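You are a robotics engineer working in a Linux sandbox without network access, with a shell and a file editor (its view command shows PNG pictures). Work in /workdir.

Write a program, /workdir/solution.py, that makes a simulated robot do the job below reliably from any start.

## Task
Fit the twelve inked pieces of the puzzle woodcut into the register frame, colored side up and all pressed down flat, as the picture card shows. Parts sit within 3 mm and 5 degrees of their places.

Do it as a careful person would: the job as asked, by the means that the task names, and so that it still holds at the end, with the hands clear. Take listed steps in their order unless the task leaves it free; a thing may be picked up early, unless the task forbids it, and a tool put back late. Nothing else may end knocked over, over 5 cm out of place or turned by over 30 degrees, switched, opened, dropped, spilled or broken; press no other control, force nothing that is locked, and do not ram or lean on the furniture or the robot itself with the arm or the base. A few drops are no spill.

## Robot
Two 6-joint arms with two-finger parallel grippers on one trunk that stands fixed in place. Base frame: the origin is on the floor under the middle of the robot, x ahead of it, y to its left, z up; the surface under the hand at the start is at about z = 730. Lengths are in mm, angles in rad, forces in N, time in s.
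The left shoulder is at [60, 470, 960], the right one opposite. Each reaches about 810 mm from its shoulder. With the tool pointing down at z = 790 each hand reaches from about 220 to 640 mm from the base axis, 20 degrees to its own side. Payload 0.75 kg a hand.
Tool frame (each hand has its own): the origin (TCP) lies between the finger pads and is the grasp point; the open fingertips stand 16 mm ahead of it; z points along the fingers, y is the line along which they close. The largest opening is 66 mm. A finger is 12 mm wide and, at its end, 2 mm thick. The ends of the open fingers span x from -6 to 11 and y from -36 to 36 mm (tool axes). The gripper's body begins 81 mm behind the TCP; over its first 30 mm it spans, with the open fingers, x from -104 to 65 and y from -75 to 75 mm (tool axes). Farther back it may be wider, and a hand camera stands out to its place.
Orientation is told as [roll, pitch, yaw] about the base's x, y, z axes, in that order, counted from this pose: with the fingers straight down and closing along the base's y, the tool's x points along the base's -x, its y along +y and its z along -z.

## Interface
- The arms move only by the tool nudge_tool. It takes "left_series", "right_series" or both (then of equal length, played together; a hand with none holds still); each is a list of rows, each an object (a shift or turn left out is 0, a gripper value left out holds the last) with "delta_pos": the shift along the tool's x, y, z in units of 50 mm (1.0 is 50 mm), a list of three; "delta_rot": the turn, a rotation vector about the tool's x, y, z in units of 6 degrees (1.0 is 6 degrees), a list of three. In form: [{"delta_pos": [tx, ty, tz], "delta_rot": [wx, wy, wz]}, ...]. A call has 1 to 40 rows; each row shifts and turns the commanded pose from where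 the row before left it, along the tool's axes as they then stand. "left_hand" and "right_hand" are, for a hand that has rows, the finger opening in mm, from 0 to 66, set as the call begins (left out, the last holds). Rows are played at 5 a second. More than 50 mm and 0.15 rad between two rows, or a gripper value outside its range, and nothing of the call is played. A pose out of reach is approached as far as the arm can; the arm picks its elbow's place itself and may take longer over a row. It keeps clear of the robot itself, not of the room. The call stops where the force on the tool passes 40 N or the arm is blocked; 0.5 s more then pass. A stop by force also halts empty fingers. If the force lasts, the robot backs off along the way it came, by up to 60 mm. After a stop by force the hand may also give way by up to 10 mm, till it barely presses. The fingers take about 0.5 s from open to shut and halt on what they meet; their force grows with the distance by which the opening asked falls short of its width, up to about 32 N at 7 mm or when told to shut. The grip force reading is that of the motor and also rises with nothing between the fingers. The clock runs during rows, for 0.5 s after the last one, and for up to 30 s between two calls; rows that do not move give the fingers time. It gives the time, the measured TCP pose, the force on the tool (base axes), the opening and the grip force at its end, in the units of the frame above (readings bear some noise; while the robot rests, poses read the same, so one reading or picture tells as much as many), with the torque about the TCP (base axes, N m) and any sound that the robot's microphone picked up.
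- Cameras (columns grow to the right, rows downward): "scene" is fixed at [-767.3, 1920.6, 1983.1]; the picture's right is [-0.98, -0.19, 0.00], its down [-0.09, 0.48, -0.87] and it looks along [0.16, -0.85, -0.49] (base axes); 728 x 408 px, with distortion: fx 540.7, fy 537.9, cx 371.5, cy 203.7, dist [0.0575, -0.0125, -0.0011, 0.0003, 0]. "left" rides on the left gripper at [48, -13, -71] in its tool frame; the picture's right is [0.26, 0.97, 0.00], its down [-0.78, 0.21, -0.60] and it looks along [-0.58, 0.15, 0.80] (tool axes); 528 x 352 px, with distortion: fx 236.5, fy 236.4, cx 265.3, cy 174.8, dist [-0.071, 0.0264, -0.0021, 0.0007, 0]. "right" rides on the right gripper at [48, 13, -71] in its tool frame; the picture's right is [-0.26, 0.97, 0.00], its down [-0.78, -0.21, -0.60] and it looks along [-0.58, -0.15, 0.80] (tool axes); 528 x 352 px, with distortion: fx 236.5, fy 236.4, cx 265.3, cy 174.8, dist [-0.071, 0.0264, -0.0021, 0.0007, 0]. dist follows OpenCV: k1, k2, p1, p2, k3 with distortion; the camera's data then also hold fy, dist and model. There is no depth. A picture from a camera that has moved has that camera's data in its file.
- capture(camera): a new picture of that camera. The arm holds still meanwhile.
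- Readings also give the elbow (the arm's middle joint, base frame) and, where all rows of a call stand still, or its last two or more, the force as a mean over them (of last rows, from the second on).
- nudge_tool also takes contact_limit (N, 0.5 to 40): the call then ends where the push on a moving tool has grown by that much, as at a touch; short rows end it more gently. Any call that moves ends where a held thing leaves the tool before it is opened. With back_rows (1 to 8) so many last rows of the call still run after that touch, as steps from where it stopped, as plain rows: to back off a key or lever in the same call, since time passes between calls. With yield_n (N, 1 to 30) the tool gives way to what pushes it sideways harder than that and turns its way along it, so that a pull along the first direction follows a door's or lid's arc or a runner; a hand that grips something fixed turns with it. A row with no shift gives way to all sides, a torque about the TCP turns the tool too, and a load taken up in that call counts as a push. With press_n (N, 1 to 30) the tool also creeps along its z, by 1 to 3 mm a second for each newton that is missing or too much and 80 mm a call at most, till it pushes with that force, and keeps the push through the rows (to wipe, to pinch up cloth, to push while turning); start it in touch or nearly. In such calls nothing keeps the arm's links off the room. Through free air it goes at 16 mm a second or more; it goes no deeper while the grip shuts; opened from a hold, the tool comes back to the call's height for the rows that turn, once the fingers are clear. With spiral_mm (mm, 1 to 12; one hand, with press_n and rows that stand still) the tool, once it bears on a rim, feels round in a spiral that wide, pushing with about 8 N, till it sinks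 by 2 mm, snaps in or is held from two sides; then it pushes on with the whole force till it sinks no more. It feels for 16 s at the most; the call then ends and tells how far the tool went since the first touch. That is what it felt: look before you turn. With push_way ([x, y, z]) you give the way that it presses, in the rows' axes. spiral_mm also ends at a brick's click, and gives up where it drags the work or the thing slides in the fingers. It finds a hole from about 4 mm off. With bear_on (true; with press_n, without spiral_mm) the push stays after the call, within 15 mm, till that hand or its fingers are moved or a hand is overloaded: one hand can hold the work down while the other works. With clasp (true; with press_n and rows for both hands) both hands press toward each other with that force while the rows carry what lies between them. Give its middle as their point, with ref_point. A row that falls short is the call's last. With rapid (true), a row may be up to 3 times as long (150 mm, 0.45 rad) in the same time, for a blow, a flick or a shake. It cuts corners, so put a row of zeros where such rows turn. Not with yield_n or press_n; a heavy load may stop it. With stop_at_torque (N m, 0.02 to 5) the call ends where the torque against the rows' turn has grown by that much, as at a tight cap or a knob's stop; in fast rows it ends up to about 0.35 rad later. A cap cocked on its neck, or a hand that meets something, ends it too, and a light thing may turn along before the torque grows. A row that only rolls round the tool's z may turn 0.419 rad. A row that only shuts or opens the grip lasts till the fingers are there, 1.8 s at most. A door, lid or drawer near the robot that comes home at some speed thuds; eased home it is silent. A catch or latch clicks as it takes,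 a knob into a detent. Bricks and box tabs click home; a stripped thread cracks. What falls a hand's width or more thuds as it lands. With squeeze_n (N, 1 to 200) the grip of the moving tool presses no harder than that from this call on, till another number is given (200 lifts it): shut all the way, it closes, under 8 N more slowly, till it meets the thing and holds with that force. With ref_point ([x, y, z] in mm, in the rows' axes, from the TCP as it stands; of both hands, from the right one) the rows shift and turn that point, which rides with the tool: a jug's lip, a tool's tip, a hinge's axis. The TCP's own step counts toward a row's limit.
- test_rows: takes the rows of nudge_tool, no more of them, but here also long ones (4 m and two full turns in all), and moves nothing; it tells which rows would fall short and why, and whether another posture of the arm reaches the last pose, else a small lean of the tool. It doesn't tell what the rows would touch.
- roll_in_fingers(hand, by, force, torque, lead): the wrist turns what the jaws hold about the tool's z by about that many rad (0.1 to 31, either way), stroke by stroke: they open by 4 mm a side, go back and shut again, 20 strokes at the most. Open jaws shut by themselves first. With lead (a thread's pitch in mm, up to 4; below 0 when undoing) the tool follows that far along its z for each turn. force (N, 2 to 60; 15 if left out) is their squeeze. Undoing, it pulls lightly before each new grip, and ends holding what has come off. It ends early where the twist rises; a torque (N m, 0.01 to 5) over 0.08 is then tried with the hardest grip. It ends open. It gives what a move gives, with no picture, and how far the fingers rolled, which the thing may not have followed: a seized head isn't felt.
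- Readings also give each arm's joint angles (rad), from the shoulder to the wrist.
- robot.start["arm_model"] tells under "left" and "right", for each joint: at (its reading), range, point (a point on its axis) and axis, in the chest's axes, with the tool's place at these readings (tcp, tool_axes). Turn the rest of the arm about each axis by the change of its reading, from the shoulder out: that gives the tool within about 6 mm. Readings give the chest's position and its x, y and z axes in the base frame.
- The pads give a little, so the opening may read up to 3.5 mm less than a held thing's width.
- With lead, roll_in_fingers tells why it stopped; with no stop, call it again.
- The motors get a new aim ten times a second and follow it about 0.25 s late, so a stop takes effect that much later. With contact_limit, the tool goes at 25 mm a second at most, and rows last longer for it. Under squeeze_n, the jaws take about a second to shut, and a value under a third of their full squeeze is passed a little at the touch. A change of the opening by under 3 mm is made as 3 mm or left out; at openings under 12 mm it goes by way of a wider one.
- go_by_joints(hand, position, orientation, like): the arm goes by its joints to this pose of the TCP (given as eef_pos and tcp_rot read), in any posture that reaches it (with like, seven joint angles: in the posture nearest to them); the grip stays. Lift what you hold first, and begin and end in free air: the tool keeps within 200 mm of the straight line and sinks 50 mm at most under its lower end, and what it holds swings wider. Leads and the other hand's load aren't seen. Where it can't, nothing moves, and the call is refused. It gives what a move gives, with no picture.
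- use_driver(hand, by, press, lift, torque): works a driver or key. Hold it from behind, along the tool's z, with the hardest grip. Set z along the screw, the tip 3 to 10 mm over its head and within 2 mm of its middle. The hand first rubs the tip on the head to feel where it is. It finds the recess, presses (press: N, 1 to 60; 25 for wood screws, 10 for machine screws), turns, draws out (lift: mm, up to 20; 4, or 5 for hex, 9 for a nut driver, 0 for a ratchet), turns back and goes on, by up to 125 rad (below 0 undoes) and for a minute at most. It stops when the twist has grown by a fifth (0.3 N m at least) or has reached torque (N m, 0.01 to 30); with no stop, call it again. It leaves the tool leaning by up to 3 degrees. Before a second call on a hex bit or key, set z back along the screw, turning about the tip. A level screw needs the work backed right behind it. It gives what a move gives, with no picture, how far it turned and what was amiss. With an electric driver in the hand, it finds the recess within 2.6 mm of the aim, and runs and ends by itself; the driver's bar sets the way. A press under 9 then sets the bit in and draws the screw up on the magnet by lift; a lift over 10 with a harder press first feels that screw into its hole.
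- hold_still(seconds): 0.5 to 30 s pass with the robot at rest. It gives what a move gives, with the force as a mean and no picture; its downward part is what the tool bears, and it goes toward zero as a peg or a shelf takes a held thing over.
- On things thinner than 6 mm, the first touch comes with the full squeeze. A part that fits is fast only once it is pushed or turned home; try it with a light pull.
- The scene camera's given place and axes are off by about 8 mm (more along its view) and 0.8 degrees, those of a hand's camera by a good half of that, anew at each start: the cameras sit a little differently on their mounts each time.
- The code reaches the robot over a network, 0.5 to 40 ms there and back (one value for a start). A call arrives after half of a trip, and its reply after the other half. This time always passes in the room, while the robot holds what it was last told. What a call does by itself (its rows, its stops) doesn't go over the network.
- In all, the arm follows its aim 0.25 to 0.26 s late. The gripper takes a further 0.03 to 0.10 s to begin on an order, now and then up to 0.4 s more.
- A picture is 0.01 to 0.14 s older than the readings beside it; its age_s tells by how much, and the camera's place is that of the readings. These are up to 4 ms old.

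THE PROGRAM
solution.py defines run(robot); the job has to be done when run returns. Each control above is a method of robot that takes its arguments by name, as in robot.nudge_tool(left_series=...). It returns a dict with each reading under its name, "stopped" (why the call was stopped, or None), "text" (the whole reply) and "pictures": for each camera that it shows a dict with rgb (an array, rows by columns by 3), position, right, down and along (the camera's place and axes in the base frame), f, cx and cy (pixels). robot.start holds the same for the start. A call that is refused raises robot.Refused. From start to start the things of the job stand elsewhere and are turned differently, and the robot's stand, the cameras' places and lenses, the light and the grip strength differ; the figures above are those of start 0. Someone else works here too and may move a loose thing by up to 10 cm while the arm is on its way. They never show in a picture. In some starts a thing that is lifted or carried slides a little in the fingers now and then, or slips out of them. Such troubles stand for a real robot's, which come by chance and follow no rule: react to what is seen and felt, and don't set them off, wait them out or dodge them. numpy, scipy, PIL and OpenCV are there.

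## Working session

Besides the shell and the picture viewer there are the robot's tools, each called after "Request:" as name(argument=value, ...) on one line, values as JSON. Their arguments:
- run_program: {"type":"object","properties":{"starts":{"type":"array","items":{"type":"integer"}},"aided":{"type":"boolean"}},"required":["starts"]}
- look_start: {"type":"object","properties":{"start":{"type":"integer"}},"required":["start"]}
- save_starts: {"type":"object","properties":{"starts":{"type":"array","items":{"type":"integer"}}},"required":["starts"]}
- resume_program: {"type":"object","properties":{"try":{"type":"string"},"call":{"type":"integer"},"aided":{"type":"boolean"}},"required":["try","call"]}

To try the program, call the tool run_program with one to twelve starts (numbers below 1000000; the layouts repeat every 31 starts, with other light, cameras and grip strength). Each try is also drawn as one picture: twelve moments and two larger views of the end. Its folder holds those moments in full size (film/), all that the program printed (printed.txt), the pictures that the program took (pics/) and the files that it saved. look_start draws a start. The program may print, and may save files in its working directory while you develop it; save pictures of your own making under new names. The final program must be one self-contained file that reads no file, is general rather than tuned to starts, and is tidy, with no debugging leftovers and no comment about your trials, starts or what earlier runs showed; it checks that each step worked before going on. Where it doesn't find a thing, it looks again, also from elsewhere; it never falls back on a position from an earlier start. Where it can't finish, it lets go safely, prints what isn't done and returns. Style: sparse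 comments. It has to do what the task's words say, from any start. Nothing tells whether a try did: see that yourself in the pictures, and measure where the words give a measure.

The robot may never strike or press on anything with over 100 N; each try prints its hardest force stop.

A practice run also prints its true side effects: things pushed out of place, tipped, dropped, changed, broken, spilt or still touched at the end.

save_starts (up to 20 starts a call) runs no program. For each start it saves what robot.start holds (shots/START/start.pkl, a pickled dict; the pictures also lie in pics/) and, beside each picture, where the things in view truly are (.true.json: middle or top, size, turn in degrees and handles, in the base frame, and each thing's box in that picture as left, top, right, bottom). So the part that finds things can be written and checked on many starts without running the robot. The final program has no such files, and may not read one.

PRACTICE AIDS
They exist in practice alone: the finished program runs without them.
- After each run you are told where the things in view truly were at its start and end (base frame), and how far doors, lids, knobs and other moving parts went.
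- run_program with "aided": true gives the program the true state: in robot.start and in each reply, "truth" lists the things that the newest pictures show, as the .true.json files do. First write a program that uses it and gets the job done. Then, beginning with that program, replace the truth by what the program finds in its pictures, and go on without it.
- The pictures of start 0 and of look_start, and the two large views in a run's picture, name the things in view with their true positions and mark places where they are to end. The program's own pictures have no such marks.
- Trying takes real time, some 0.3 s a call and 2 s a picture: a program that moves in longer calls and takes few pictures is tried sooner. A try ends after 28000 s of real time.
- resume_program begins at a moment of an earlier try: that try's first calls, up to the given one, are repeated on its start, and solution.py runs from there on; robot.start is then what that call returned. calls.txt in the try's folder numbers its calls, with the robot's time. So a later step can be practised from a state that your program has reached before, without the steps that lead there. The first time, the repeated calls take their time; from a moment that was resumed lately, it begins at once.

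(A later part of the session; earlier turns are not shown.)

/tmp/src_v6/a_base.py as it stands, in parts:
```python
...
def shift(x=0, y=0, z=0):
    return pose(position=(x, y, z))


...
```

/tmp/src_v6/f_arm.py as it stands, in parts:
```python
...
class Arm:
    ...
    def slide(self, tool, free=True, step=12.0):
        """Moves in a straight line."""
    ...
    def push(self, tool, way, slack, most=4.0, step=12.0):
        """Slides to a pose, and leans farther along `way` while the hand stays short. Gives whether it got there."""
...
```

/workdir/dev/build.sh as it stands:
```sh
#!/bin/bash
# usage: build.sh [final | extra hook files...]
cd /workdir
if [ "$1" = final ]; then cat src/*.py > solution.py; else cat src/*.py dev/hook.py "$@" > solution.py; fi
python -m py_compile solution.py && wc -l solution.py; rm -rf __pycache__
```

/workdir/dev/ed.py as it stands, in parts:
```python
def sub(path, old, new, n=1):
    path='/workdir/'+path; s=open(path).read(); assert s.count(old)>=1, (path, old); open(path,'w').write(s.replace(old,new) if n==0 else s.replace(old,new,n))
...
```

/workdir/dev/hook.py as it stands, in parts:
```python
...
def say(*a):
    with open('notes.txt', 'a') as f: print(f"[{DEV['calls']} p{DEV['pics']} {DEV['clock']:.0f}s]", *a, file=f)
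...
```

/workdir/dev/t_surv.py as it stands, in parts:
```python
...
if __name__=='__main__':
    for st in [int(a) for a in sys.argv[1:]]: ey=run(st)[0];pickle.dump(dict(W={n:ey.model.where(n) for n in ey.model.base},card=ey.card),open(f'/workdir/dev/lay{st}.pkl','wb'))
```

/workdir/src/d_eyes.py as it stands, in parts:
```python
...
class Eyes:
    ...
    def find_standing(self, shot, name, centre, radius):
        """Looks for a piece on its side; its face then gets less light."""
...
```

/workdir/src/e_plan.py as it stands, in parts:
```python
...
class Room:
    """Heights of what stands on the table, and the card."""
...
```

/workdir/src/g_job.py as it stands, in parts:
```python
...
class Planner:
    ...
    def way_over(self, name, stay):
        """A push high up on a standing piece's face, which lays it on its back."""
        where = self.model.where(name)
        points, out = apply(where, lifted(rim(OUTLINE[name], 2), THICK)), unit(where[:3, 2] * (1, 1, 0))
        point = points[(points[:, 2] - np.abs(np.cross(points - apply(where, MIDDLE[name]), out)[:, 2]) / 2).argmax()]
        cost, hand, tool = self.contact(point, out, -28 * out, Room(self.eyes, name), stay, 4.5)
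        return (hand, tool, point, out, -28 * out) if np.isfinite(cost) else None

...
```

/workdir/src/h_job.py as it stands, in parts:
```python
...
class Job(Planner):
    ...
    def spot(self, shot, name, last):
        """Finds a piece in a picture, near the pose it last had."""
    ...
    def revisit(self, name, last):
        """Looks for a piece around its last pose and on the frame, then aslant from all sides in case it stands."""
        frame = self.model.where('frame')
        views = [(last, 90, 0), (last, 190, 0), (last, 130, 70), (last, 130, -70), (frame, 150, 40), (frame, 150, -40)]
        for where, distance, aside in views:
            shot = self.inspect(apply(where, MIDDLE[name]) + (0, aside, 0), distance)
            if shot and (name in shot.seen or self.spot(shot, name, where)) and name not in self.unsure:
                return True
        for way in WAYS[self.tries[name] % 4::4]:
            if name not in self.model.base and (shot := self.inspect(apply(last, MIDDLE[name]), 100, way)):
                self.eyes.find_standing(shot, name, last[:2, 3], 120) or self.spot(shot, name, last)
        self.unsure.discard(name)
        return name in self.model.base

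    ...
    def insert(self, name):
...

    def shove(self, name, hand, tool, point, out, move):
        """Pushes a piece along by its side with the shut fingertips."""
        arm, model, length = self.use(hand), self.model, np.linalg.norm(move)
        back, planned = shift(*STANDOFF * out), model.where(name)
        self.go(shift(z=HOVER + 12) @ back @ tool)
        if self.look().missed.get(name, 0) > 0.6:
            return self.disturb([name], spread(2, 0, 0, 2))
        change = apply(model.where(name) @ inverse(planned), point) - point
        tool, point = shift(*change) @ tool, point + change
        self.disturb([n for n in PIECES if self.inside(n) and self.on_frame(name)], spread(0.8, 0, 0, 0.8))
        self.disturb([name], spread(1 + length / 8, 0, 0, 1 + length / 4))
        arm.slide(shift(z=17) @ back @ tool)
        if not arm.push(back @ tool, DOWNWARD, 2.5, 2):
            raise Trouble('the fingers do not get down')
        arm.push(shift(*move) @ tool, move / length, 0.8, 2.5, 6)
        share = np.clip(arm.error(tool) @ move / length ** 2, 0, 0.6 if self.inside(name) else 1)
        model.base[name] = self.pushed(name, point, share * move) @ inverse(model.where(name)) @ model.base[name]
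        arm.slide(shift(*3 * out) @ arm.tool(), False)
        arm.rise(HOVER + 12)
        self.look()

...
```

```bash
cd /workdir; cat dev/x_stand.py dev/x_go.py dev/resume.py dev/hook.py dev/ed.py dev/n.sh dev/ev.sh dev/fin.sh
```

```text
def run(robot):
    job = revive_job(robot, '030_start508', 77)
    m = job.model; last = m.where('blue'); m.forget('blue')
    shot = job.inspect(apply(last, MIDDLE['blue']), 90, WAYS[0])
    job.eyes.find_standing(shot, 'blue', last[:2, 3], 110)
    hand, tool, point, out, move = job.way_over('blue', job.arm.hand)
    print(hand, point, out, apply(tool, TIP), tool[:3, 2], tool[:3, 1])
    arm = job.use(hand); back = shift(*STANDOFF * out)
    tool = shift(z=DZ) @ tool
    job.go(shift(z=HOVER + 12) @ back @ tool); job.look()
    arm.slide(shift(z=17) @ back @ tool); arm.push(back @ tool, DOWNWARD, 2.5, 2)
    for s, z in PATH:
        arm.slide(shift(*(-s * out + (0, 0, z))) @ tool, False); job.arm.shoot(); print(s, apply(arm.tool(), TIP), tr('blue'))
    arm.rise(40); job.look(); print(tr('blue'))
def run(robot):
    folder, call, name = RES
    job = revive_job(robot, folder, call)
    job.unsure.add(name)
    for _ in range(8):
        job.attempt(job.handle, name); job.tries[name] += 1
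        if job.inside(name) and name not in job.unsure: break
    print(name, at(job, name))
    pickle.dump(LOG, open('log.pkl', 'wb'))

# ---- resume harness: RES = (run folder, call)
def revive_job(robot, folder, call):
    L = [e for e in pickle.load(open(f'/workdir/runs/{folder}/log.pkl', 'rb')) if e['call'] <= call]
    pic = [e for e in L if e['kind'] == 'pic'][-1]
    st = dict(robot.start); st['pictures'] = {h: [e for e in L if e['kind'] == 'pic' and e['h'] == h][-1]['pic'] for h in HANDS}
    tap = Tap(robot); tap.start = st
    job = Job(tap); m = job.model
    for k, v in pic['model'].items(): setattr(m, k, dict(v) if isinstance(v, dict) else v.astype(float))
    job.eyes.grey = dict(pic['grey']); job.eyes.card = pic['card']; job.eyes.table = {h: np.zeros((3000, 3), np.float32) for h in HANDS}
    for h, arm in job.arms.items():
        p = [e for e in L if e['kind'] == 'play' and e['h'] == h][-1]
        arm.aim, arm.lead = p['aim'], p['lead'].copy(); arm.doubt *= 0.2; arm.note(st)
        arm.opening = 0.0 if arm.width < 3 or h in m.holder.values() else arm.width
    job.arm = job.arms[pic['h']]; job.mounted = set(HANDS)
    job.look()
    return job
def offs(job, tag=''):
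    say('OFFS', tag, ' '.join('%s %.1f %.1f |' % (n[:3], *job.offset(n)[:2, 3]) for n in PIECES))


# ---- development hooks (not in the final file)
import pickle, time, traceback, copy
np.set_printoptions(precision=1, suppress=True, linewidth=170, sign=" ")
LOG = []; TRUTH = {}; DEV = dict(pics=0, calls=0, clock=0)
class Tap:
    def __init__(s, r): s.r = r; s.start = r.start; s.Refused = r.Refused
    def __getattr__(s, k):
        f = getattr(s.r, k)
        def g(**a):
            out = f(**a); DEV['calls'] += 1
            DEV['clock'] = out.get('clock', DEV['clock'])
            DEV['truth'] = {t['name'].split()[0]: t for t in out.get('truth') or []}
            if k == 'capture': DEV['pic'] = out['pictures'][a['camera']]; DEV['pics'] += 1; TRUTH.update(DEV['truth'])
            else:
                DEV['reply'] = {x: y for x, y in out.items() if x not in ('truth', 'pictures')}
                if out['stopped'] or 'reach' in out['text']: say('!!', out['stopped'], [l for l in out['text'].split('\n') if 'reach' in l])
            return out
        return g
def say(*a):
    with open('notes.txt', 'a') as f: print(f"[{DEV['calls']} p{DEV['pics']} {DEV['clock']:.0f}s]", *a, file=f)
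def wrap_method(cls, name, after=None, before=None):
    f = getattr(cls, name)
    def g(self, *a, **k):
        pre = before(self, *a, **k) if before else None
        out = f(self, *a, **k)
        if after: after(self, out, pre, *a, **k)
        return out
    setattr(cls, name, g)
def six(m): return np.r_[m[:3, 3], twist(m)[3:] / DEG]
def _shot(arm, shot, pre):
    p = dict(DEV['pic']); p['rgb'] = cv2.imencode('.png', p['rgb'], [cv2.IMWRITE_PNG_COMPRESSION, 1])[1]
    m = arm.model
    LOG.append(dict(kind='pic', n=DEV['pics'], call=DEV['calls'], h=arm.hand, pic=p, q=arm.q, width=arm.width, truth=DEV['truth'],
                    model=dict(x=m.x.copy(), cov=m.cov.astype(np.float32), q=dict(m.q), base=dict(m.base), holder=dict(m.holder), mount=m.mount),
                    grey=dict(DEV['job'].eyes.grey), card=DEV['job'].eyes.card))
wrap_method(Arm, 'shoot', _shot)
def _play(arm, out, pre, path, free=True):
    LOG.append(dict(kind='play', call=DEV['calls'], h=arm.hand, start=pre[0], lead=pre[1], path=np.array(path), free=free, aim=arm.aim, q=arm.q, s=DEV['reply']))
wrap_method(Arm, 'play', _play, lambda arm, *a, **k: (arm.q, arm.lead.copy()))
wrap_method(Arm, 'slide', lambda arm, out, pre, tool, free=True, *a, **k: say('    slide', '' if free else 'C', 'by', apply(tool, TIP) - pre, 'err', arm.error(tool), 'F', DEV['reply'][arm.hand + '_ft_force']), lambda arm, *a, **k: apply(arm.tool(), TIP))
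wrap_method(Arm, 'travel', lambda arm, out, pre, tool, *a: say('    travel', arm.hand, 'err', arm.error(tool), 'q', arm.q.round(2).tolist()))
wrap_method(Arm, 'grip', lambda arm, out, pre, o: say('    grip', round(o, 1), '->', arm.width, DEV['reply'][arm.hand + '_grip_force']))
def _look(job, shot, pre):
    LOG[-1]['after'] = {n: job.model.where(n) for n in job.model.base}
    say('  look', shot.hand, 'seen', ' '.join(shot.seen), '| missed', {n: round(float(v), 2) for n, v in shot.missed.items()})
wrap_method(Job, 'look', _look)
def tr(n):
    t = DEV['truth'].get(n)
    return '' if not t else f"true {np.array(t['centre'])} yaw {t['yaw']} tilt {t.get('tilt')}"
def at(job, n):
    if n not in job.model.base: return 'unknown'
    return f"off {six(job.offset(n))}" if job.on_frame(n) else f"at {six(job.model.where(n))}"
wrap_method(Job, 'check_hold', lambda job, out, pre, name: say('  hold', name, 'change', six(inverse(pre) @ job.model.where(name)), at(job, name), tr(name)), lambda job, name: job.model.where(name))
for _k in ('refit', 'find_tipped', 'find_standing'): wrap_method(Eyes, _k, lambda e, out, pre, shot, name, *a, _k=_k: say('  ' + _k, name, out))
wrap_method(Job, 'enter', lambda job, out, pre, name, way, slope, move: say('  IN' if out else '  OUT', name, 'way', round(np.arctan2(way[1], way[0]) / DEG) if slope else 'flat', move, 'room', pre, at(job, name), 'foot', round(job.foot_height(name), 1)), lambda job, name, *a: round(float(job.room_for(name)), 1))
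def _plan(job, out, pre, name, *a):
    if out is None: return say('PLAN', name, None)
    h, g, st = out[:3]; G = job.grasps[name]
    say('PLAN', name, h, 'g', g, 'cost', G.cost[g].round(1), 'w', G.width[g].round(1), 'lean', round(LEANS[g % len(LEANS)] / DEG), at(job, name), 'stage', None if st is None else st[:2, 3])
wrap_method(Job, 'plan', _plan)
wrap_method(Job, 'release', lambda job, out, pre, name, *a: say('  RELEASED', name, at(job, name), 'unsure' * (name in job.unsure), tr(name), *[f'TIPPED {n} {t["tilt"]}' for n, t in DEV['truth'].items() if n in PIECES and t.get('tilt', 0) > 2]))
wrap_method(Job, 'release', None, lambda job, name, *a: say('  letting', name, at(job, name)))
wrap_method(Job, 'spot', lambda job, out, pre, shot, name, *a: say('  SPOT', name, out, at(job, name), tr(name)))
wrap_method(Job, 'check_place', lambda job, out, pre, name: say('  place' if out else '  MOVED', name, at(job, name), tr(name)))
wrap_method(Job, 'locate', lambda job, out, pre, name: say('  located', name, at(job, name), tr(name)))
wrap_method(Job, 'press', None, lambda job, name: say('PRESS', name, at(job, name)))
wrap_method(Job, 'shove', lambda job, out, pre, name, hand, tool, p, o, move: say('  shoved', name, 'by', job.model.where(name)[:3, 3] - pre if name in job.model.base else None, at(job, name), 'unsure' * (name in job.unsure), *[f'TIPPED {n} {t["tilt"]}' for n, t in DEV['truth'].items() if n in PIECES and t.get('tilt', 0) > 2]),
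            lambda job, name, hand, tool, p, o, move: (say('SHOVE', name, hand, move, at(job, name)), job.model.where(name)[:3, 3])[1])
wrap_method(Job, 'way_home', lambda job, out, pre, name, goal, stay: say('  way_home', name, at(job, name), 'goal', goal, bool(out)))
def _guard(f):
    def g(self, *a, **k):
        try: return f(self, *a, **k)
        except Trouble: raise
        except Exception:
            say('EXCEPTION', traceback.format_exc()); raise
    return g
for _k in ('handle', 'press', 'centre', 'work', 'recover'): setattr(Job, _k, _guard(getattr(Job, _k)))
wrap_method(Job, 'drag', None, lambda job, name, hand, tool, move: say('DRAG', name, hand, move, at(job, name), 'tip', apply(tool, TIP), 'z', tool[:3, 2] * 10))
wrap_method(Job, 'put_aside', None, lambda job, name: say('ASIDE', name))
wrap_method(Job, 'survey', lambda job, *a: say('SURVEY: missing', [n for n in BODIES if n not in job.model.base]))
Trouble.__init__ = lambda s, m: (Exception.__init__(s, m), say('TROUBLE', m))[0]
_init = Job.__init__
def _job_init(self, robot): DEV['job'] = self; _init(self, robot)
Job.__init__ = _job_init
_run = run
def run(robot):
    t0 = time.process_time()
    try:
        _run(Tap(robot))
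    except Exception:
        print(traceback.format_exc()[-700:]); say(traceback.format_exc())
    job = DEV['job']
    if 'frame' in job.model.base:
        for n in PIECES:
            if n in job.model.base: say('end', n, at(job, n))
    ev = [l.split('] ')[1].split()[0] for l in open('notes.txt') if '] ' in l and l.startswith('[')]
    print({k: v for k, v in Counter(ev).items() if k.isupper()}, 'inside', sum(map(job.inside, PIECES)))
    print('clock', DEV['clock'], 'calls', DEV['calls'], 'pics', DEV['pics'], 'cpu', round(time.process_time() - t0))
    pickle.dump(LOG, open('log.pkl', 'wb'))
def sub(path, old, new, n=1):
    path='/workdir/'+path; s=open(path).read(); assert s.count(old)>=1, (path, old); open(path,'w').write(s.replace(old,new) if n==0 else s.replace(old,new,n))
def between(path, a, b, new):
    path='/workdir/'+path; s=open(path).read(); i=s.index(a); j=s.index(b,i) if b else len(s); open(path,'w').write(s[:i]+new+s[j:])
A,BE,BF,C,D,E,F,G,H=['src/'+n+'.py' for n in 'a_base b_edges b_find c_model d_eyes e_plan f_arm g_job h_job'.split()];K='dev/hook.py'
#!/bin/bash
# n.sh RUN call0 call1 [grep -v pattern]
awk -v a=$2 -v b=$3 '{c=substr($1,2)+0; if(c>=a&&c<=b)print}' /workdir/runs/$1*/notes.txt | grep -vE "${4:-^$}" | sed -E 's/ +/ /g; s/\[ /[/g; s/ \]/]/g; s/-0\. /0 /g; s/\. / /g; s/ [0-9]+s\]/]/; s/ \| missed \{\}//' | cut -c1-170
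#!/bin/bash
# ev.sh RUN [pattern]
grep -E "${2:-TROUBLE|ASIDE|SPOT|MOVED|SHOVE|shoved|OUT|TIPPED|EXCEPTION|!!|SURVEY|Error|located}" /workdir/runs/$1*/notes.txt -h | sed -E 's/ +/ /g; s/\[ /[/g; s/ \]/]/g; s/-0\. /0 /g; s/\. / /g; s/ [0-9]+s\]/]/; s/ tilt None//' | cut -c1-170
#!/bin/bash
for d in /workdir/runs/$1*; do echo -n "$(basename $d) "; grep -E "^\[.*\] end" $d/notes.txt | sed -E 's/.*end //; s/off//; s/\[/ /; s/\]//' | awk '{r=sqrt($2*$2+$3*$3); if(r>m){m=r;n=$1}; y=$7<0?-$7:$7; if(y>w)w=y; if($4>z)z=$4} END {printf "max off %.1f %s yaw %.1f z %.1f\n", m,n,w,z}'; done
```

```bash
cd /workdir; cat /tmp/res.py; tail -5 solution.py; grep -n "^DZ\|^PATH" solution.py; cat runs/034*/printed.txt; cat runs/033*/printed.txt | head -30; cat runs/032*/printed.txt | head -30
```

```text
DZ, PATH = -2, [(0, 0), (10, 6), (28, 6)]
    job.go(shift(z=HOVER + 12) @ back @ tool); job.look()
    arm.slide(shift(z=17) @ back @ tool); arm.push(back @ tool, DOWNWARD, 2.5, 2)
    for s, z in PATH:
        arm.slide(shift(*(-s * out + (0, 0, z))) @ tool, False); job.arm.shoot(); print(s, apply(arm.tool(), TIP), tr('blue'))
    arm.rise(40); job.look(); print(tr('blue'))
2278:DZ, PATH = -2, [(0, 0), (10, 6), (28, 6)]
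left [ 475.9  250.2  753.1] [-0.9  0.4 -0. ] [ 474.   244.6  751.1] [-0.  -0.5 -0.9] [-1.  0.  0.]
0 [ 473.4  244.7  749.1] true [ 489.  243.  742.] yaw 70.0 tilt 90
10 [ 482.1  240.2  753.4] true [ 495.  241.  743.] yaw 74.0 tilt 76
28 [ 499.   233.8  754.4] true [ 511.  237.  739.] yaw 72.0 tilt 0
true [ 511.  237.  739.] yaw 72.0 tilt 0
blue at [642.3 233.5 742.8 -84.1 -42.6  44.8]
True [ 484.5  247.2  741.9]
left [ 475.8  250.3  753.3] [-0.9  0.4 -0. ] [ 470.5  250.9  747.8] [ 0.3  0.1 -1. ]
5 [ 474.1  247.9  750.3] true [ 491.  242.  742.] yaw 67.0 tilt 84
10 [ 479.2  245.1  750.3] true [ 495.  241.  744.] yaw 67.0 tilt 69
15 [ 482.7  243.7  749.8] true [ 510.  238.  739.] yaw 68.0 tilt 0
20 [ 487.9  242.8  750.1] true [ 510.  238.  739.] yaw 68.0 tilt 0
28 [ 495.6  238.3  749.4] true [ 510.  238.  739.] yaw 68.0 tilt 0
true [ 510.  238.  739.] yaw 68.0 tilt 0
```

```bash
cd /workdir; cat src/d_eyes* src/c_model*
```

```text
# ---------------------------------------------------------------- reading pictures

ALL_YAWS = np.arange(-180, 180, 9) * DEG
LEVEL = spread(15, 0.05, 0.03, 15)
# Share of an outline that is plain ink: carved lines and weak contrast break it.
PLAIN = {'grey': 0.84, 'blue': 0.85, 'red': 0.85, 'green': 0.92, 'teal': 0.95, 'brown': 0.95}
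DISTINCT = ('black', 'orange', 'pink', 'purple', 'yellow', 'green', 'brown')

# The card's face in its own axes (x right, y up the slope), and the scale and middle of its drawing.
CARD_SLOPE = turn(0, 60.5 * DEG)
CARD_FACE = rectangle(210, 152) + (0, 152)
CARD_SCALE, CARD_MIDDLE = 1.74, np.array([0, 141])


class Eyes:
    """Keeps the model in step with what the pictures show."""

    def __init__(self):
        self.model = Model()
        self.table = {h: np.zeros((0, 3), np.float32) for h in HANDS}
        self.grey = {}
        self.card = None

    def prepare(self, shot):
        model, hand = self.model, shot.hand
        model.follow(hand, shot.q)
        shot.fingers = finger_mask(shot, model.lens(hand), shot.opening)
        shot.free = beside(shot.fingers)
        if len(self.table[hand]) < 3000:
            self.table[hand] = np.r_[self.table[hand], table_grey(shot, model.camera(hand))]
            self.grey[hand] = np.median(self.table[hand], 0) if len(self.table[hand]) else np.full(3, 175.0)

    def learn_mount(self, shot):
        """Places the camera on the tool by the outline of the open fingers."""
        model = self.model
        model.follow(shot.hand, shot.q)
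        seen, edges = finger_edges(shot, model.lens(shot.hand))
        if edges.support(shot, seen) < 0.55:
            return False
        model.learn(shot, {'tool': edges}, {'tool': seen})
        return True

    def clear_view(self, shot, name):
        """Where nothing that stands higher can hide the body."""
        model, mask = self.model, np.zeros_like(shot.fingers)
        level = model.where(name)[2, 3] if name in model.base else TABLE + FLOOR + THICK
        for other in PIECES:
            if other == name or other not in model.base or name in model.holder:
                continue
            if model.holder.get(other, shot.hand) == shot.hand and (
                    name == 'frame' or model.where(other)[2, 3] > level + 1.5 or other in model.holder):
                mask |= piece_mask(shot, model.sight(shot.hand, other)[0], other)
        return shot.free * beside(mask, 1)

    def quality(self, shot, name, fitted, free):
        if fitted is None:
            return 0
        colours, grey = shot.colours(fitted[0], FACE[name], free)[1], self.grey[shot.hand]
        if len(colours) < 8:
            return 0
        if name in ('grey', 'black'):
            inked = np.ptp(np.median(colours, 0) / grey) < 0.2
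        else:
            shadows = (1, 1.4, 2) if np.linalg.norm(fitted[0][:3, 3]) < 1.5 * NEAR else (1,)
            inked = np.any([ink_match(colours * k, grey, name) for k in shadows], 0).mean() > 0.3
        return fitted[1].support(shot, fitted[0]) / PLAIN.get(name, 1) if inked or name in self.model.holder else 0

    def share_in_view(self, shot, name, free):
        seen = self.model.sight(shot.hand, name)[0]
        camera = inverse(seen)[:3, 3]
        if np.linalg.norm(camera) > 480 or camera[2] - THICK < 0.3 * np.linalg.norm(camera):
            return 0
        points = np.concatenate([np.linspace(a, b, int(np.linalg.norm(b - a) / 4) + 1) for a, b in LINES[name]])
        return (shot.sample(free, shot.project(apply(seen, points))) > 0.99).mean()

    def signs(self, shot, name, free, light=1.0):
        """Evidence of a body's ink, leaving out the card and other pieces that are seen whole."""
        signs = evidence(shot, light * self.grey[shot.hand], name) * free
        for other, (seen, edges) in shot.seen.items():
            if other not in (name, 'frame') and edges.support(shot, seen) > 0.85:
                signs[piece_mask(shot, seen, other, THICK) > 0] = -1
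        if self.card is not None:
            face = apply(inverse(self.model.camera(shot.hand)) @ self.card @ CARD_SLOPE, lifted(rim(CARD_FACE, 20), 0))
            face = shot.project(face[face[:, 2] > 40])
            if len(face) > 2:
                cv2.fillConvexPoly(signs, cv2.convexHull(np.int32(face)), -1.0)
        return signs

    def search(self, shot, name, centre, radius, yaws=ALL_YAWS, heights=(TABLE,), least=0.7):
        """Looks for a level body by its colour. Gives (quality, foot height, pose in the camera, edges)."""
        model, hand = self.model, shot.hand
        camera, free = model.camera(hand), self.clear_view(shot, name)
        signs = self.signs(shot, name, free)
        best = None
        for z in heights:
            for world in candidates(shot, camera, name, signs, z, np.array(centre), radius, yaws):
                cov = LEVEL + model.doubt(hand, world)
                fitted = fit(shot, name, inverse(camera) @ world, cov, free, reaches=(5, 4, 3, 2))
                quality = self.quality(shot, name, fitted, free)
                if quality > 0.7 and fitted[1].visible >= least * fitted[1].total and (not best or quality > best[0]):
                    best = (quality, z) + fitted
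        return best

    def track(self, shot, name, free):
        """Finds a known body near where it is expected. Gives (pose in the camera, edges) or None."""
        model = self.model
        expected, rate = model.sight(shot.hand, name)
        cov = rate @ model.cov @ rate.T
        size = 100 if name == 'frame' else 30
        doubt = np.sqrt(np.trace(cov[:3, :3]) + size ** 2 * np.trace(cov[3:, 3:]))
        blur = doubt * shot.focal[0] / np.linalg.norm(expected[:3, 3])
        fitted = None
        if blur > 3.5 and name not in model.holder and tilt_of(model.where(name)) < 3 * DEG:
            world = model.where(name)
            yaws = yaw_of(world) + np.arange(-8, 9, 4) * DEG
            found = self.search(shot, name, world[:2, 3], 3 * doubt, yaws, (world[2, 3],), 0.45)
            fitted = found and found[2:]
        if not fitted and (blur < 5 or name != 'frame'):
            reaches = (3, 2, 2) if blur < 2 else (7, 5, 3, 2)
            fitted = fit(shot, name, expected, 2 * cov + spread(0.3, 0.2, 0.1, 0.3), free, reaches=reaches)
        if self.quality(shot, name, fitted, free) < (0.55 if blur < 2 or name in model.holder else 0.68):
            return None
        h, g = fitted[1].equations(shot, fitted[0])
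        step = twist(inverse(expected) @ fitted[0]) + np.linalg.solve(h + np.diag([1e-3] * 3 + [1] * 3), g)
        surprise = step @ np.linalg.solve(np.eye(6) + h @ (cov + spread(0.15, 0.15, 0.05, 0.1)), h @ step)
        return fitted if surprise < 30 else None

    def refit(self, shot, name, cov, around=None, tries=40):
        """Tries many poses around the expected one (or these), for a piece that has slid or tipped."""
        model, free, best = self.model, self.clear_view(shot, name), (0.72, None)
        camera, top = model.camera(shot.hand), shift(z=THICK)
        steps = np.random.default_rng(0).normal(size=(tries, 6)) * np.sqrt(np.diag(cov))
        for step, world in product(np.r_[np.zeros((1, 6)), steps], around or [model.where(name)]):
            expected = inverse(camera) @ world
            fitted = fit(shot, name, expected @ top @ motion(step) @ inverse(top), cov, free, expected, (9, 6, 4, 3, 2))
            quality = self.quality(shot, name, fitted, free)
            if quality > best[0] and fitted[1].visible > (0.3 if name in model.holder else 0.5) * fitted[1].total:
                best = quality, fitted
            if best[0] > 0.92:
                break
        if best[1] is None:
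            return False
        seen, edges = best[1]
        model.put(name, (model.lens(shot.hand) if name in model.holder else camera) @ seen, cov, name in model.holder)
        model.learn(shot, {name: edges}, {name: seen})
        shot.seen[name] = best[1]
        return True

    def find_tipped(self, shot, name, centre, radius):
        """Looks for a piece that may lie on other things, level or not."""
        signs = self.signs(shot, name, shot.free)
        around = candidates(shot, self.model.camera(shot.hand), name, signs, TABLE + 14, centre, radius, ALL_YAWS, 0.35)
        return bool(around) and self.refit(shot, name, spread(4, 9, 13, 8), around)

    def find_standing(self, shot, name, centre, radius):
        """Looks for a piece on its side; its face then gets less light."""
        camera, places = self.model.camera(shot.hand), grid(*[np.arange(-radius, radius, 3.0)] * 2).reshape(-1, 2)
        places = lifted(places + centre, TABLE)
        places[distance(INNER, apply(inverse(self.model.where('frame')), places)) < 0, 2] += FLOOR
        around = [m for light in (0.75, 0.45)
                  for m in standing_candidates(shot, camera, name, self.signs(shot, name, shot.free, light), places)]
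        return bool(around) and self.refit(shot, name, spread(2, 2, 6, 3), around, 8)

    def sightings(self, shot):
        """The known bodies that a picture shows, and the share in view of those that it should show but does not."""
        model, seen, missed = self.model, {}, {}
        for name in list(model.base):
            if model.holder.get(name, shot.hand) != shot.hand or self.share_in_view(shot, name, shot.free) < 0.1:
                continue
            free = self.clear_view(shot, name)
            share = self.share_in_view(shot, name, free)
            if share > (0.1 if name == 'frame' else 0.3):
                fitted = self.track(shot, name, free)
                if fitted:
                    seen[name] = fitted
                else:
                    missed[name] = share
        return seen, missed

    def read(self, shot):
        """Updates the model from a picture. If most things are missed, the arm's calibration is put in doubt."""
        model = self.model
        self.prepare(shot)
        shot.seen, shot.missed = {}, {}
        shot.seen, shot.missed = self.sightings(shot)
        if len(shot.missed) > max(1, len(shot.seen.keys() - model.holder)):
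            cov = model.cov.copy()
            model.distrust(shot.hand, 0.4)
            seen, missed = self.sightings(shot)
            if len(seen) > len(shot.seen) + 1:
                shot.seen, shot.missed = seen, missed
            else:
                model.cov = cov
        model.learn(shot, {n: f[1] for n, f in shot.seen.items()}, {n: f[0] for n, f in shot.seen.items()})

    def discover(self, shots, name, centre=(470, 60), radius=620, heights=(TABLE,), farthest=520, least=0.7):
        """Searches pictures for a body and takes the pose on which they agree best."""
        model, found = self.model, []
        yaws = (-90 + np.arange(-40, 41, 4)) * DEG if name == 'frame' else ALL_YAWS
        for shot in shots:
            model.follow(shot.hand, shot.q)
            hit = self.search(shot, name, centre, radius, yaws, heights, 0.45 if name == 'frame' else 0.7)
            if hit and hit[0] > least and np.linalg.norm(hit[2][:3, 3]) < farthest:
                worth = (hit[0] - 0.65) / np.sum(hit[2][:3, 3] ** 2)
                found.append((worth, model.camera(shot.hand) @ hit[2], shot) + hit[1:])
        if not found:
            return False

        def backing(one):
            return one[0] + sum(o[0] for o in found if np.linalg.norm(o[1][:2, 3] - one[1][:2, 3]) < 20
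                                and abs(wrap(yaw_of(o[1]) - yaw_of(one[1]))) < 0.25)

        _, _, shot, *hit = max(found, key=backing)
        self.adopt(shot, name, *hit)
        return True

    def adopt(self, shot, name, z, seen, edges):
        """Takes a level body into the model as a search has found it."""
        model = self.model
        model.follow(shot.hand, shot.q)
        world = model.camera(shot.hand) @ seen
        model.put(name, flat(*world[:2, 3], yaw_of(world), z), spread(60, 0.05 if z == TABLE else 0.4, 0.03, 60))
        model.learn(shot, {name: edges}, {name: seen})
        shot.seen[name] = seen, edges
        shot.missed.pop(name, None)

    def find_card(self, shots):
        """Places the picture card by the colours of its drawing."""
        model, views = self.model, []
        names = ('teal', 'blue', 'yellow', 'green', 'pink', 'purple', 'orange', 'brown')
        for shot in shots:
            model.follow(shot.hand, shot.q)
            views.append((shot, inverse(model.camera(shot.hand)),
                          [evidence(shot, self.grey[shot.hand], n) * shot.free for n in names]))
        spots = []
        for n in names:
            drawn = (HOME[n] + FACE[n][::len(FACE[n]) // 9, :2]) * CARD_SCALE + CARD_MIDDLE
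            spots.append(apply(CARD_SLOPE, lifted(drawn, 0)))
        frame = model.where('frame')
        best = np.r_[frame[:2, 3] + (250, 0), -90 * DEG]
        for spans, steps in (((130, 240, 28), (13, 20, 7)), ((12, 16, 6), (4, 4, 2))):
            ranges = [np.arange(-a, a + 0.1, b) for a, b in zip(spans, steps)]
            trials = best + np.stack(np.meshgrid(*ranges), -1).reshape(-1, 3) * (1, 1, DEG)
            poses = np.array([flat(*t, TABLE) for t in trials])
            score = np.zeros(len(trials))
            for i, points in enumerate(spots):
                world = points @ poses[:, :3, :3].transpose(0, 2, 1) + poses[:, None, :3, 3]
                for shot, back, signs in views:
                    score += np.maximum(shot.sample(signs[i], shot.project(apply(back, world))), -0.2).sum(1)
            best = trials[score.argmax()]
        self.card = flat(*best, TABLE) if score.max() > 25 else None

    def survey(self, shots):
        """Calibrates on the most distinct things, then looks for all that is still unknown."""
        model = self.model
        for shot in shots:
            self.prepare(shot)
        if self.card is None:
            for shot in shots:
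                self.read(shot)
                for name in DISTINCT:
                    if name not in model.base:
                        self.discover([shot], name, farthest=430)
        if 'frame' not in model.base:
            self.discover(shots, 'frame')
        model.reopen()
        for shot in shots:
            self.read(shot)
        if self.card is None and 'frame' in model.base:
            self.find_card(shots)
        for name in PIECES:
            if name in model.base and sum(1 if name in s.seen else -int(s.missed.get(name, 0) > 0.9) for s in shots) < 0:
                model.forget(name)
            if name not in model.base:
                self.discover(shots, name)


# ---------------------------------------------------------------- what is known

BODIES = ['frame'] + PIECES
ARM_SPREAD = np.r_[np.array([1, 0.5, 0.5, 2.5, 1.8, 2.8]) * DEG, [3] * 3, [0.3 * DEG] * 3, [4] * 3, [0.4 * DEG] * 3]
WOBBLE = spread(0.35, 0.35, 0.1, 0.1)


class Model:
    """Kalman filter over the arms' errors and the poses of frame and pieces.

    An arm has joint offsets, a shoulder offset, a camera mount error and a small
    wobble that changes with posture. A body's origin is the middle of its foot.
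    """

    def __init__(self):
        self.arm = {h: 24 * i for i, h in enumerate(HANDS)}
        self.slot = {n: slice(48 + 6 * i, 54 + 6 * i) for i, n in enumerate(BODIES)}
        self.x = np.zeros(48 + 6 * len(BODIES))
        self.cov = np.zeros((len(self.x),) * 2)
        for i in self.arm.values():
            self.cov[i:i + 18, i:i + 18] = np.diag(ARM_SPREAD ** 2)
            self.cov[i + 18:i + 24, i + 18:i + 24] = WOBBLE
        self.q, self.mount, self.base, self.holder = {}, {}, {}, {}

    def follow(self, hand, q):
        if hand in self.q:
            moved = np.abs(q - self.q[hand]).max()
            keep = np.exp(-moved / 0.5) * (0.85 if moved > 0 else 1)
            w = slice(self.arm[hand] + 18, self.arm[hand] + 24)
            self.x[w] *= keep
            self.cov[w] *= keep
            self.cov[:, w] *= keep
            self.cov[w, w] += (1 - keep ** 2) * WOBBLE
        self.q[hand] = q

    def _errors(self, hand):
        x = self.x[self.arm[hand]:self.arm[hand] + 24]
        shoulder = pose(position=SHOULDER[hand])
        return x[:6], shoulder @ motion(x[6:12]) @ inverse(shoulder), motion(x[12:18]), motion(x[18:])

    def tool(self, hand, q=None):
        offsets, shoulder, _, wobble = self._errors(hand)
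        return shoulder @ forward(hand, (self.q[hand] if q is None else q) + offsets) @ wobble

    def joints_for(self, hand, tool):
        offsets, shoulder, _, wobble = self._errors(hand)
        return backward(hand, inverse(shoulder) @ tool @ inverse(wobble)) - offsets

    def lens(self, hand):
        return self.mount[hand] @ self._errors(hand)[2]

    def camera(self, hand):
        return self.tool(hand) @ self.lens(hand)

    def where(self, name):
        local = self.base[name] @ motion(self.x[self.slot[name]])
        return self.tool(self.holder[name]) @ local if name in self.holder else local

    def _tool_rate(self, hand):
        """World twist of the tool per unit of each state."""
        i = self.arm[hand]
        rate = np.zeros((6, len(self.x)))
        rate[:, i:i + 6] = forward(hand, self.q[hand] + self.x[i:i + 6], True)[1]
        rate[:, i + 6:i + 12] = adjoint(pose(position=SHOULDER[hand]))
        rate[:, i + 18:i + 24] = adjoint(self.tool(hand))
        return rate

    def sight(self, hand, name):
        """A body's (or the tool's) pose in the camera, and its own-axes rate per state."""
        i, camera = self.arm[hand], self.camera(hand)
        body = self.tool(hand) if name == 'tool' else self.where(name)
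        rate = np.zeros((6, len(self.x)))
        rate[:, i + 12:i + 18] = -adjoint(camera)
        if name != 'tool' and self.holder.get(name) != hand:
            rate -= self._tool_rate(hand)
        rate = adjoint(inverse(body)) @ rate
        if name != 'tool':
            rate[:, self.slot[name]] = np.eye(6)
        return inverse(camera) @ body, rate

    def doubt(self, hand, world):
        """Covariance of the camera's pose, in the axes of a pose in the world."""
        i = self.arm[hand]
        rate = self._tool_rate(hand)
        rate[:, i + 12:i + 18] = adjoint(self.camera(hand))
        rate = adjoint(inverse(world)) @ rate
        return rate @ self.cov @ rate.T

    def distrust(self, hand, share):
        i = self.arm[hand]
        self.cov[i:i + 12, i:i + 12] += np.diag(np.square(share * ARM_SPREAD[:12]))

    def reopen(self):
        """Widens the belief again, so that the same pictures can be read from a better guess."""
        for hand in HANDS:
            self.distrust(hand, 0.2)
        for name in self.base:
            self.loosen(name, spread(2, 0, 0, 1))

    def put(self, name, where, cov, held=False):
        """Sets a body's pose anew: in the world or, if it stays held, on the tool."""
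        s = self.slot[name]
        if not held:
            self.holder.pop(name, None)
        self.base[name] = where
        self.x[s] = self.cov[s] = self.cov[:, s] = 0
        self.cov[s, s] = cov

    def forget(self, name):
        self.put(name, None, 0)
        del self.base[name]

    def loosen(self, name, cov):
        self.cov[self.slot[name], self.slot[name]] += cov

    def rest(self, name, z):
        """Takes it as known that the piece lies level, with its foot at that height."""
        where, rows = self.where(name), self.slot[name].start + np.array([2, 3, 4])
        off = twist(inverse(where) @ flat(*where[:2, 3], yaw_of(where), z))[2:5]
        gain = self.cov[:, rows] @ np.linalg.inv(self.cov[np.ix_(rows, rows)] + spread(0, 0.1, 0.1, 0)[2:5, 2:5])
        self.x += gain @ off
        self.cov -= gain @ self.cov[rows]

    def hand_over(self, name, hand):
        """From now on the piece moves with that hand (None: with the table)."""
        s, world = self.slot[name], self.where(name)
        carrier = hand or self.holder[name]
        change = np.eye(len(self.x))
        change[s] += (-1 if hand else 1) * adjoint(inverse(world)) @ self._tool_rate(carrier)
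        self.cov = change @ self.cov @ change.T
        self.x[s] = 0
        self.base[name] = inverse(self.tool(hand)) @ world if hand else world
        if hand:
            self.holder[name] = hand
        else:
            del self.holder[name]

    def learn(self, shot, edges, fitted):
        """Iterated update from the edges of bodies, which were fitted at these poses in the camera."""
        start = self.x.copy()
        for again in (False, True, True):
            weight, pull = np.zeros_like(self.cov), np.zeros_like(self.x)
            for name in edges:
                seen, rate = self.sight(shot.hand, name)
                h, g = edges[name].equations(shot, seen, anchor=None if again else fitted[name])
                weight += rate.T @ h @ rate
                pull += rate.T @ g
            cov = np.linalg.solve(np.eye(len(start)) + self.cov @ weight, self.cov)
            self.x = start + cov @ (pull + weight @ (self.x - start))
        self.cov = (cov + cov.T) / 2
```

```bash
cd /workdir; cat > /tmp/e.py <<'EOF'
import sys; sys.path.insert(0,'/workdir/dev')
from ed import *
sub(H,'''    def shove(self, name, hand, tool, point, out, move):
        """Pushes a piece along by its side with the shut fingertips."""''','''    def shove(self, name, hand, tool, point, out, move, lift=0):
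        """Pushes a piece along by its side with the shut fingertips. If they lift as they begin, it tips."""''')
sub(H,'''        arm.push(shift(*move) @ tool, move / length, 0.8, 2.5, 6)
''','''        if lift:
            tool = shift(z=lift) @ tool
            arm.slide(shift(*-10 * out) @ tool, False)
        arm.push(shift(*move) @ tool, move / length, 0.8, 2.5, 6)
''')
sub(G,'''Room(self.eyes, name), stay, 4.5)
        return (hand, tool, point, out, -28 * out) if''','''Room(self.eyes, name), stay, 6.0)
        return (hand, tool, point, out, -28 * out, 6) if''')
sub(H,'''                self.eyes.find_standing(shot, name, last[:2, 3], 120) or self.spot(shot, name, last)
''','''                if not self.eyes.find_standing(shot, name, last[:2, 3], 120):
                    self.spot(shot, name, last)
''')
sub(K,"lambda job, out, pre, name, hand, tool, p, o, move: say('  shoved'","lambda job, out, pre, name, hand, tool, p, o, move, *a: say('  shoved'")
sub(K,"lambda job, name, hand, tool, p, o, move: (say('SHOVE'","lambda job, name, hand, tool, p, o, move, *a: (say('SHOVE'")
EOF
python /tmp/e.py; echo "RES = '030_start508', 77, 'blue'" > /tmp/res.py; dev/build.sh dev/resume.py /tmp/res.py dev/x_go.py
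```

```text
2291 solution.py
```

Request:
resume_program(try="030_start508", call=77, aided=true)

```text
start 508: the program ran to its end; ended at 201 s after 69 calls; force stops 0; side effects: none; picture: runs/035_start508/film.png
truly, at the start (base frame, mm): grey woodcut piece middle [479.0, 239.0, 739.0], turned -78.0 degrees; blue woodcut piece middle [531.0, 342.0, 739.0], turned 134.0 degrees; teal woodcut piece middle [304.0, 70.0, 739.0], turned 35.0 degrees; green woodcut piece middle [402.0, -80.0, 739.0], turned 165.0 degrees; brown woodcut piece middle [295.0, -121.0, 739.0], turned -58.0 degrees; yellow woodcut piece middle [307.0, 259.0, 739.0], turned -27.0 degrees; white woodcut piece middle [294.0, -215.0, 739.0], turned -15.0 degrees; pink woodcut piece middle [501.0, -140.0, 739.0], turned 24.0 degrees; red woodcut piece middle [417.0, 334.0, 739.0], turned 18.0 degrees; black woodcut piece middle [555.0, 10.0, 739.0], turned 50.0 degrees; purple woodcut piece middle [494.0, 434.0, 739.0], turned -32.0 degrees; orange woodcut piece middle [587.0, 162.0, 739.0], turned 93.0 degrees; picture card middle [772.0, 117.0, 863.0], turned -96.0 degrees
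truly, at the end (base frame, mm): grey woodcut piece middle [381.0, 153.0, 748.0], turned -90.0 degrees; blue woodcut piece middle [374.0, 89.0, 748.0], turned -90.0 degrees; teal woodcut piece middle [304.0, 70.0, 739.0], turned 35.0 degrees; green woodcut piece middle [402.0, -80.0, 739.0], turned 165.0 degrees; brown woodcut piece middle [295.0, -121.0, 739.0], turned -58.0 degrees; yellow woodcut piece middle [307.0, 259.0, 739.0], turned -27.0 degrees; white woodcut piece middle [294.0, -215.0, 739.0], turned -15.0 degrees; pink woodcut piece middle [501.0, -140.0, 739.0], turned 24.0 degrees; red woodcut piece middle [417.0, 334.0, 739.0], turned 18.0 degrees; black woodcut piece middle [555.0, 10.0, 739.0], turned 50.0 degrees; purple woodcut piece middle [494.0, 434.0, 739.0], turned -32.0 degrees; picture card middle [772.0, 117.0, 863.0], turned -96.0 degrees
blue off [ 0.2 -0.3  0.  -0.   0.   0.4]
```

```bash
cd /workdir; dev/n.sh 035 0 100 "slide|travel|grip" | head -70; echo "RES = '030_start411', 138, 'brown'" > /tmp/res.py; dev/build.sh dev/resume.py /tmp/res.py dev/x_go.py
```

```text
[1 p1] look left seen orange red | missed {'blue': 1.0}
[3 p2] look left seen orange red | missed {'blue': 0.84}
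[3 p2] refit blue False
[3 p2] find_tipped blue False
[3 p2] SPOT blue False unknown true [487 244 742.] yaw 67.0 tilt 90
[5 p3] look left seen yellow frame orange red
[5 p3] refit blue False
[5 p3] find_tipped blue False
[5 p3] SPOT blue False unknown true [487 244 742.] yaw 67.0 tilt 90
[7 p4] look left seen red
[7 p4] refit blue False
[7 p4] find_tipped blue False
[7 p4] SPOT blue False unknown true [487 244 742.] yaw 67.0 tilt 90
[9 p5] look left seen frame orange red | missed {'purple': 0.39}
[9 p5] refit blue False
[9 p5] find_tipped blue False
[9 p5] SPOT blue False unknown true [487 244 742.] yaw 67.0 tilt 90
[11 p6] look left seen yellow frame black grey red
[11 p6] refit blue False
[11 p6] find_tipped blue False
[11 p6] SPOT blue False unknown true [487 244 742.] yaw 67.0 tilt 90
[13 p7] look left seen yellow frame black pink grey red
[13 p7] refit blue False
[13 p7] find_tipped blue False
[13 p7] SPOT blue False unknown true [487 244 742.] yaw 67.0 tilt 90
[15 p8] look left seen frame orange purple red
[15 p8] refit blue True
[15 p8] find_standing blue True
[15 p8] located blue at [492.3 243.6 742.3 -80.7 -51.1 52.6] true [487 244 742.] yaw 67.0 tilt 90
[15 p8] SHOVE blue left [25.7 -11.2 0.] at [492.3 243.6 742.3 -80.7 -51.1 52.6]
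[17 p9] look left seen frame orange purple red
[24 p10] look left seen frame orange purple red
[24 p10] shoved blue by [25.1 -10.9 0.] at [517.4 232.7 742.3 -80.7 -51.2 52.6] unsure TIPPED blue 90
[26 p11] look left seen orange purple red
[26 p11] refit blue False
[26 p11] find_tipped blue False
[26 p11] SPOT blue False unknown true [495 300 742.] yaw 68.0 tilt 90
[28 p12] look left seen frame black orange purple red
[28 p12] refit blue False
[28 p12] find_tipped blue False
[28 p12] SPOT blue False unknown true [495 300 742.] yaw 68.0 tilt 90
[30 p13] look left seen orange purple red
[30 p13] refit blue False
[30 p13] find_tipped blue False
[30 p13] SPOT blue False unknown true [495 300 742.] yaw 68.0 tilt 90
[32 p14] look left seen frame black purple red
[32 p14] refit blue False
[32 p14] find_tipped blue False
[32 p14] SPOT blue False unknown true [495 300 742.] yaw 68.0 tilt 90
[34 p15] look left seen frame black purple grey red
[34 p15] refit blue False
[34 p15] find_tipped blue False
[34 p15] SPOT blue False unknown true [495 300 742.] yaw 68.0 tilt 90
[36 p16] look left seen frame green pink grey
[36 p16] refit blue False
[36 p16] find_tipped blue False
[36 p16] SPOT blue False unknown true [495 300 742.] yaw 68.0 tilt 90
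[38 p17] look left seen frame orange purple red
[38 p17] refit blue True
[38 p17] find_standing blue True
[38 p17] located blue at [499.5 298.6 743.1 -79.8 -52.6 52.8] true [495 300 742.] yaw 68.0 tilt 90
[38 p17] SHOVE blue left [25.9 -10.7 0.] at [499.5 298.6 743.1 -79.8 -52.6 52.8]
[40 p18] look left seen red
[47 p19] look left seen red
[47 p19] shoved blue by [25.9 -10.6 0.] at [525.4 288 743.1 -79.7 -52.8 53.] unsure
[49 p20] look left seen red
[49 p20] SPOT blue True at [515.7 292.7 730 0 0 70.4] true [519 290 739.] yaw 70.0 tilt 0
[49 p20] located blue at [515.7 292.7 730 0 0 70.4] true [519 290 739.] yaw 70.0 tilt 0
[49 p20] PLAN blue left g 9 cost 1.3 w 23.2 lean 0 at [515.7 292.7 730 0 0 70.4] stage None
[51 p21] look left seen purple red blue
2291 solution.py
```

Request:
resume_program(try="030_start411", call=138, aided=true)

```text
start 411: the program ran to its end; ended at 340 s after 57 calls; force stops 0; side effects: none; picture: runs/036_start411/film.png
truly, at the start (base frame, mm): grey woodcut piece middle [367.0, 310.0, 739.0], turned -112.0 degrees; blue woodcut piece middle [427.0, 193.0, 739.0], turned 16.0 degrees; teal woodcut piece middle [601.0, -218.0, 739.0], turned -32.0 degrees; green woodcut piece middle [350.0, -104.0, 739.0], turned 73.0 degrees; brown woodcut piece middle [613.0, -30.0, 739.0], turned -163.0 degrees; yellow woodcut piece middle [328.0, 112.0, 739.0], turned -83.0 degrees; white woodcut piece middle [357.0, 35.0, 739.0], turned -71.0 degrees; pink woodcut piece middle [619.0, 86.0, 739.0], turned 21.0 degrees; red woodcut piece middle [540.0, 175.0, 739.0], turned 100.0 degrees; black woodcut piece middle [552.0, -319.0, 739.0], turned -143.0 degrees; purple woodcut piece middle [463.0, 321.0, 739.0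], turned 147.0 degrees; orange woodcut piece middle [652.0, 316.0, 739.0], turned 81.0 degrees
truly, at the end (base frame, mm): grey woodcut piece middle [432.0, 53.0, 748.0], turned -91.0 degrees; blue woodcut piece middle [424.0, -11.0, 748.0], turned -90.0 degrees; teal woodcut piece middle [437.0, -73.0, 748.0], turned -90.0 degrees; green woodcut piece middle [460.0, 40.0, 748.0], turned -93.0 degrees; brown woodcut piece middle [651.0, -31.0, 739.0], turned 147.0 degrees; yellow woodcut piece middle [328.0, 112.0, 739.0], turned -83.0 degrees; white woodcut piece middle [357.0, 35.0, 739.0], turned -71.0 degrees; pink woodcut piece middle [619.0, 86.0, 739.0], turned 21.0 degrees; red woodcut piece middle [540.0, 175.0, 739.0], turned 100.0 degrees; black woodcut piece middle [552.0, -319.0, 739.0], turned -143.0 degrees; purple woodcut piece middle [463.0, 321.0, 739.0], turned 147.0 degrees; orange woodcut piece middle [652.0, 316.0, 739.0], turned 81.0 degrees; picture card middle [777.0, -2.0, 863.0], turned -92.0 degrees; scrap tray middle [400.0, 510.0, 745.0], turned -90.0 degrees; roller handle middle [610.0, 690.0, 752.0], turned -90.0 degrees; roller spindle middle [430.0, 800.0, 846.0], turned -90.0 degrees
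brown at [651.2 -36.6 730.   -0.    0.  145.6]
```

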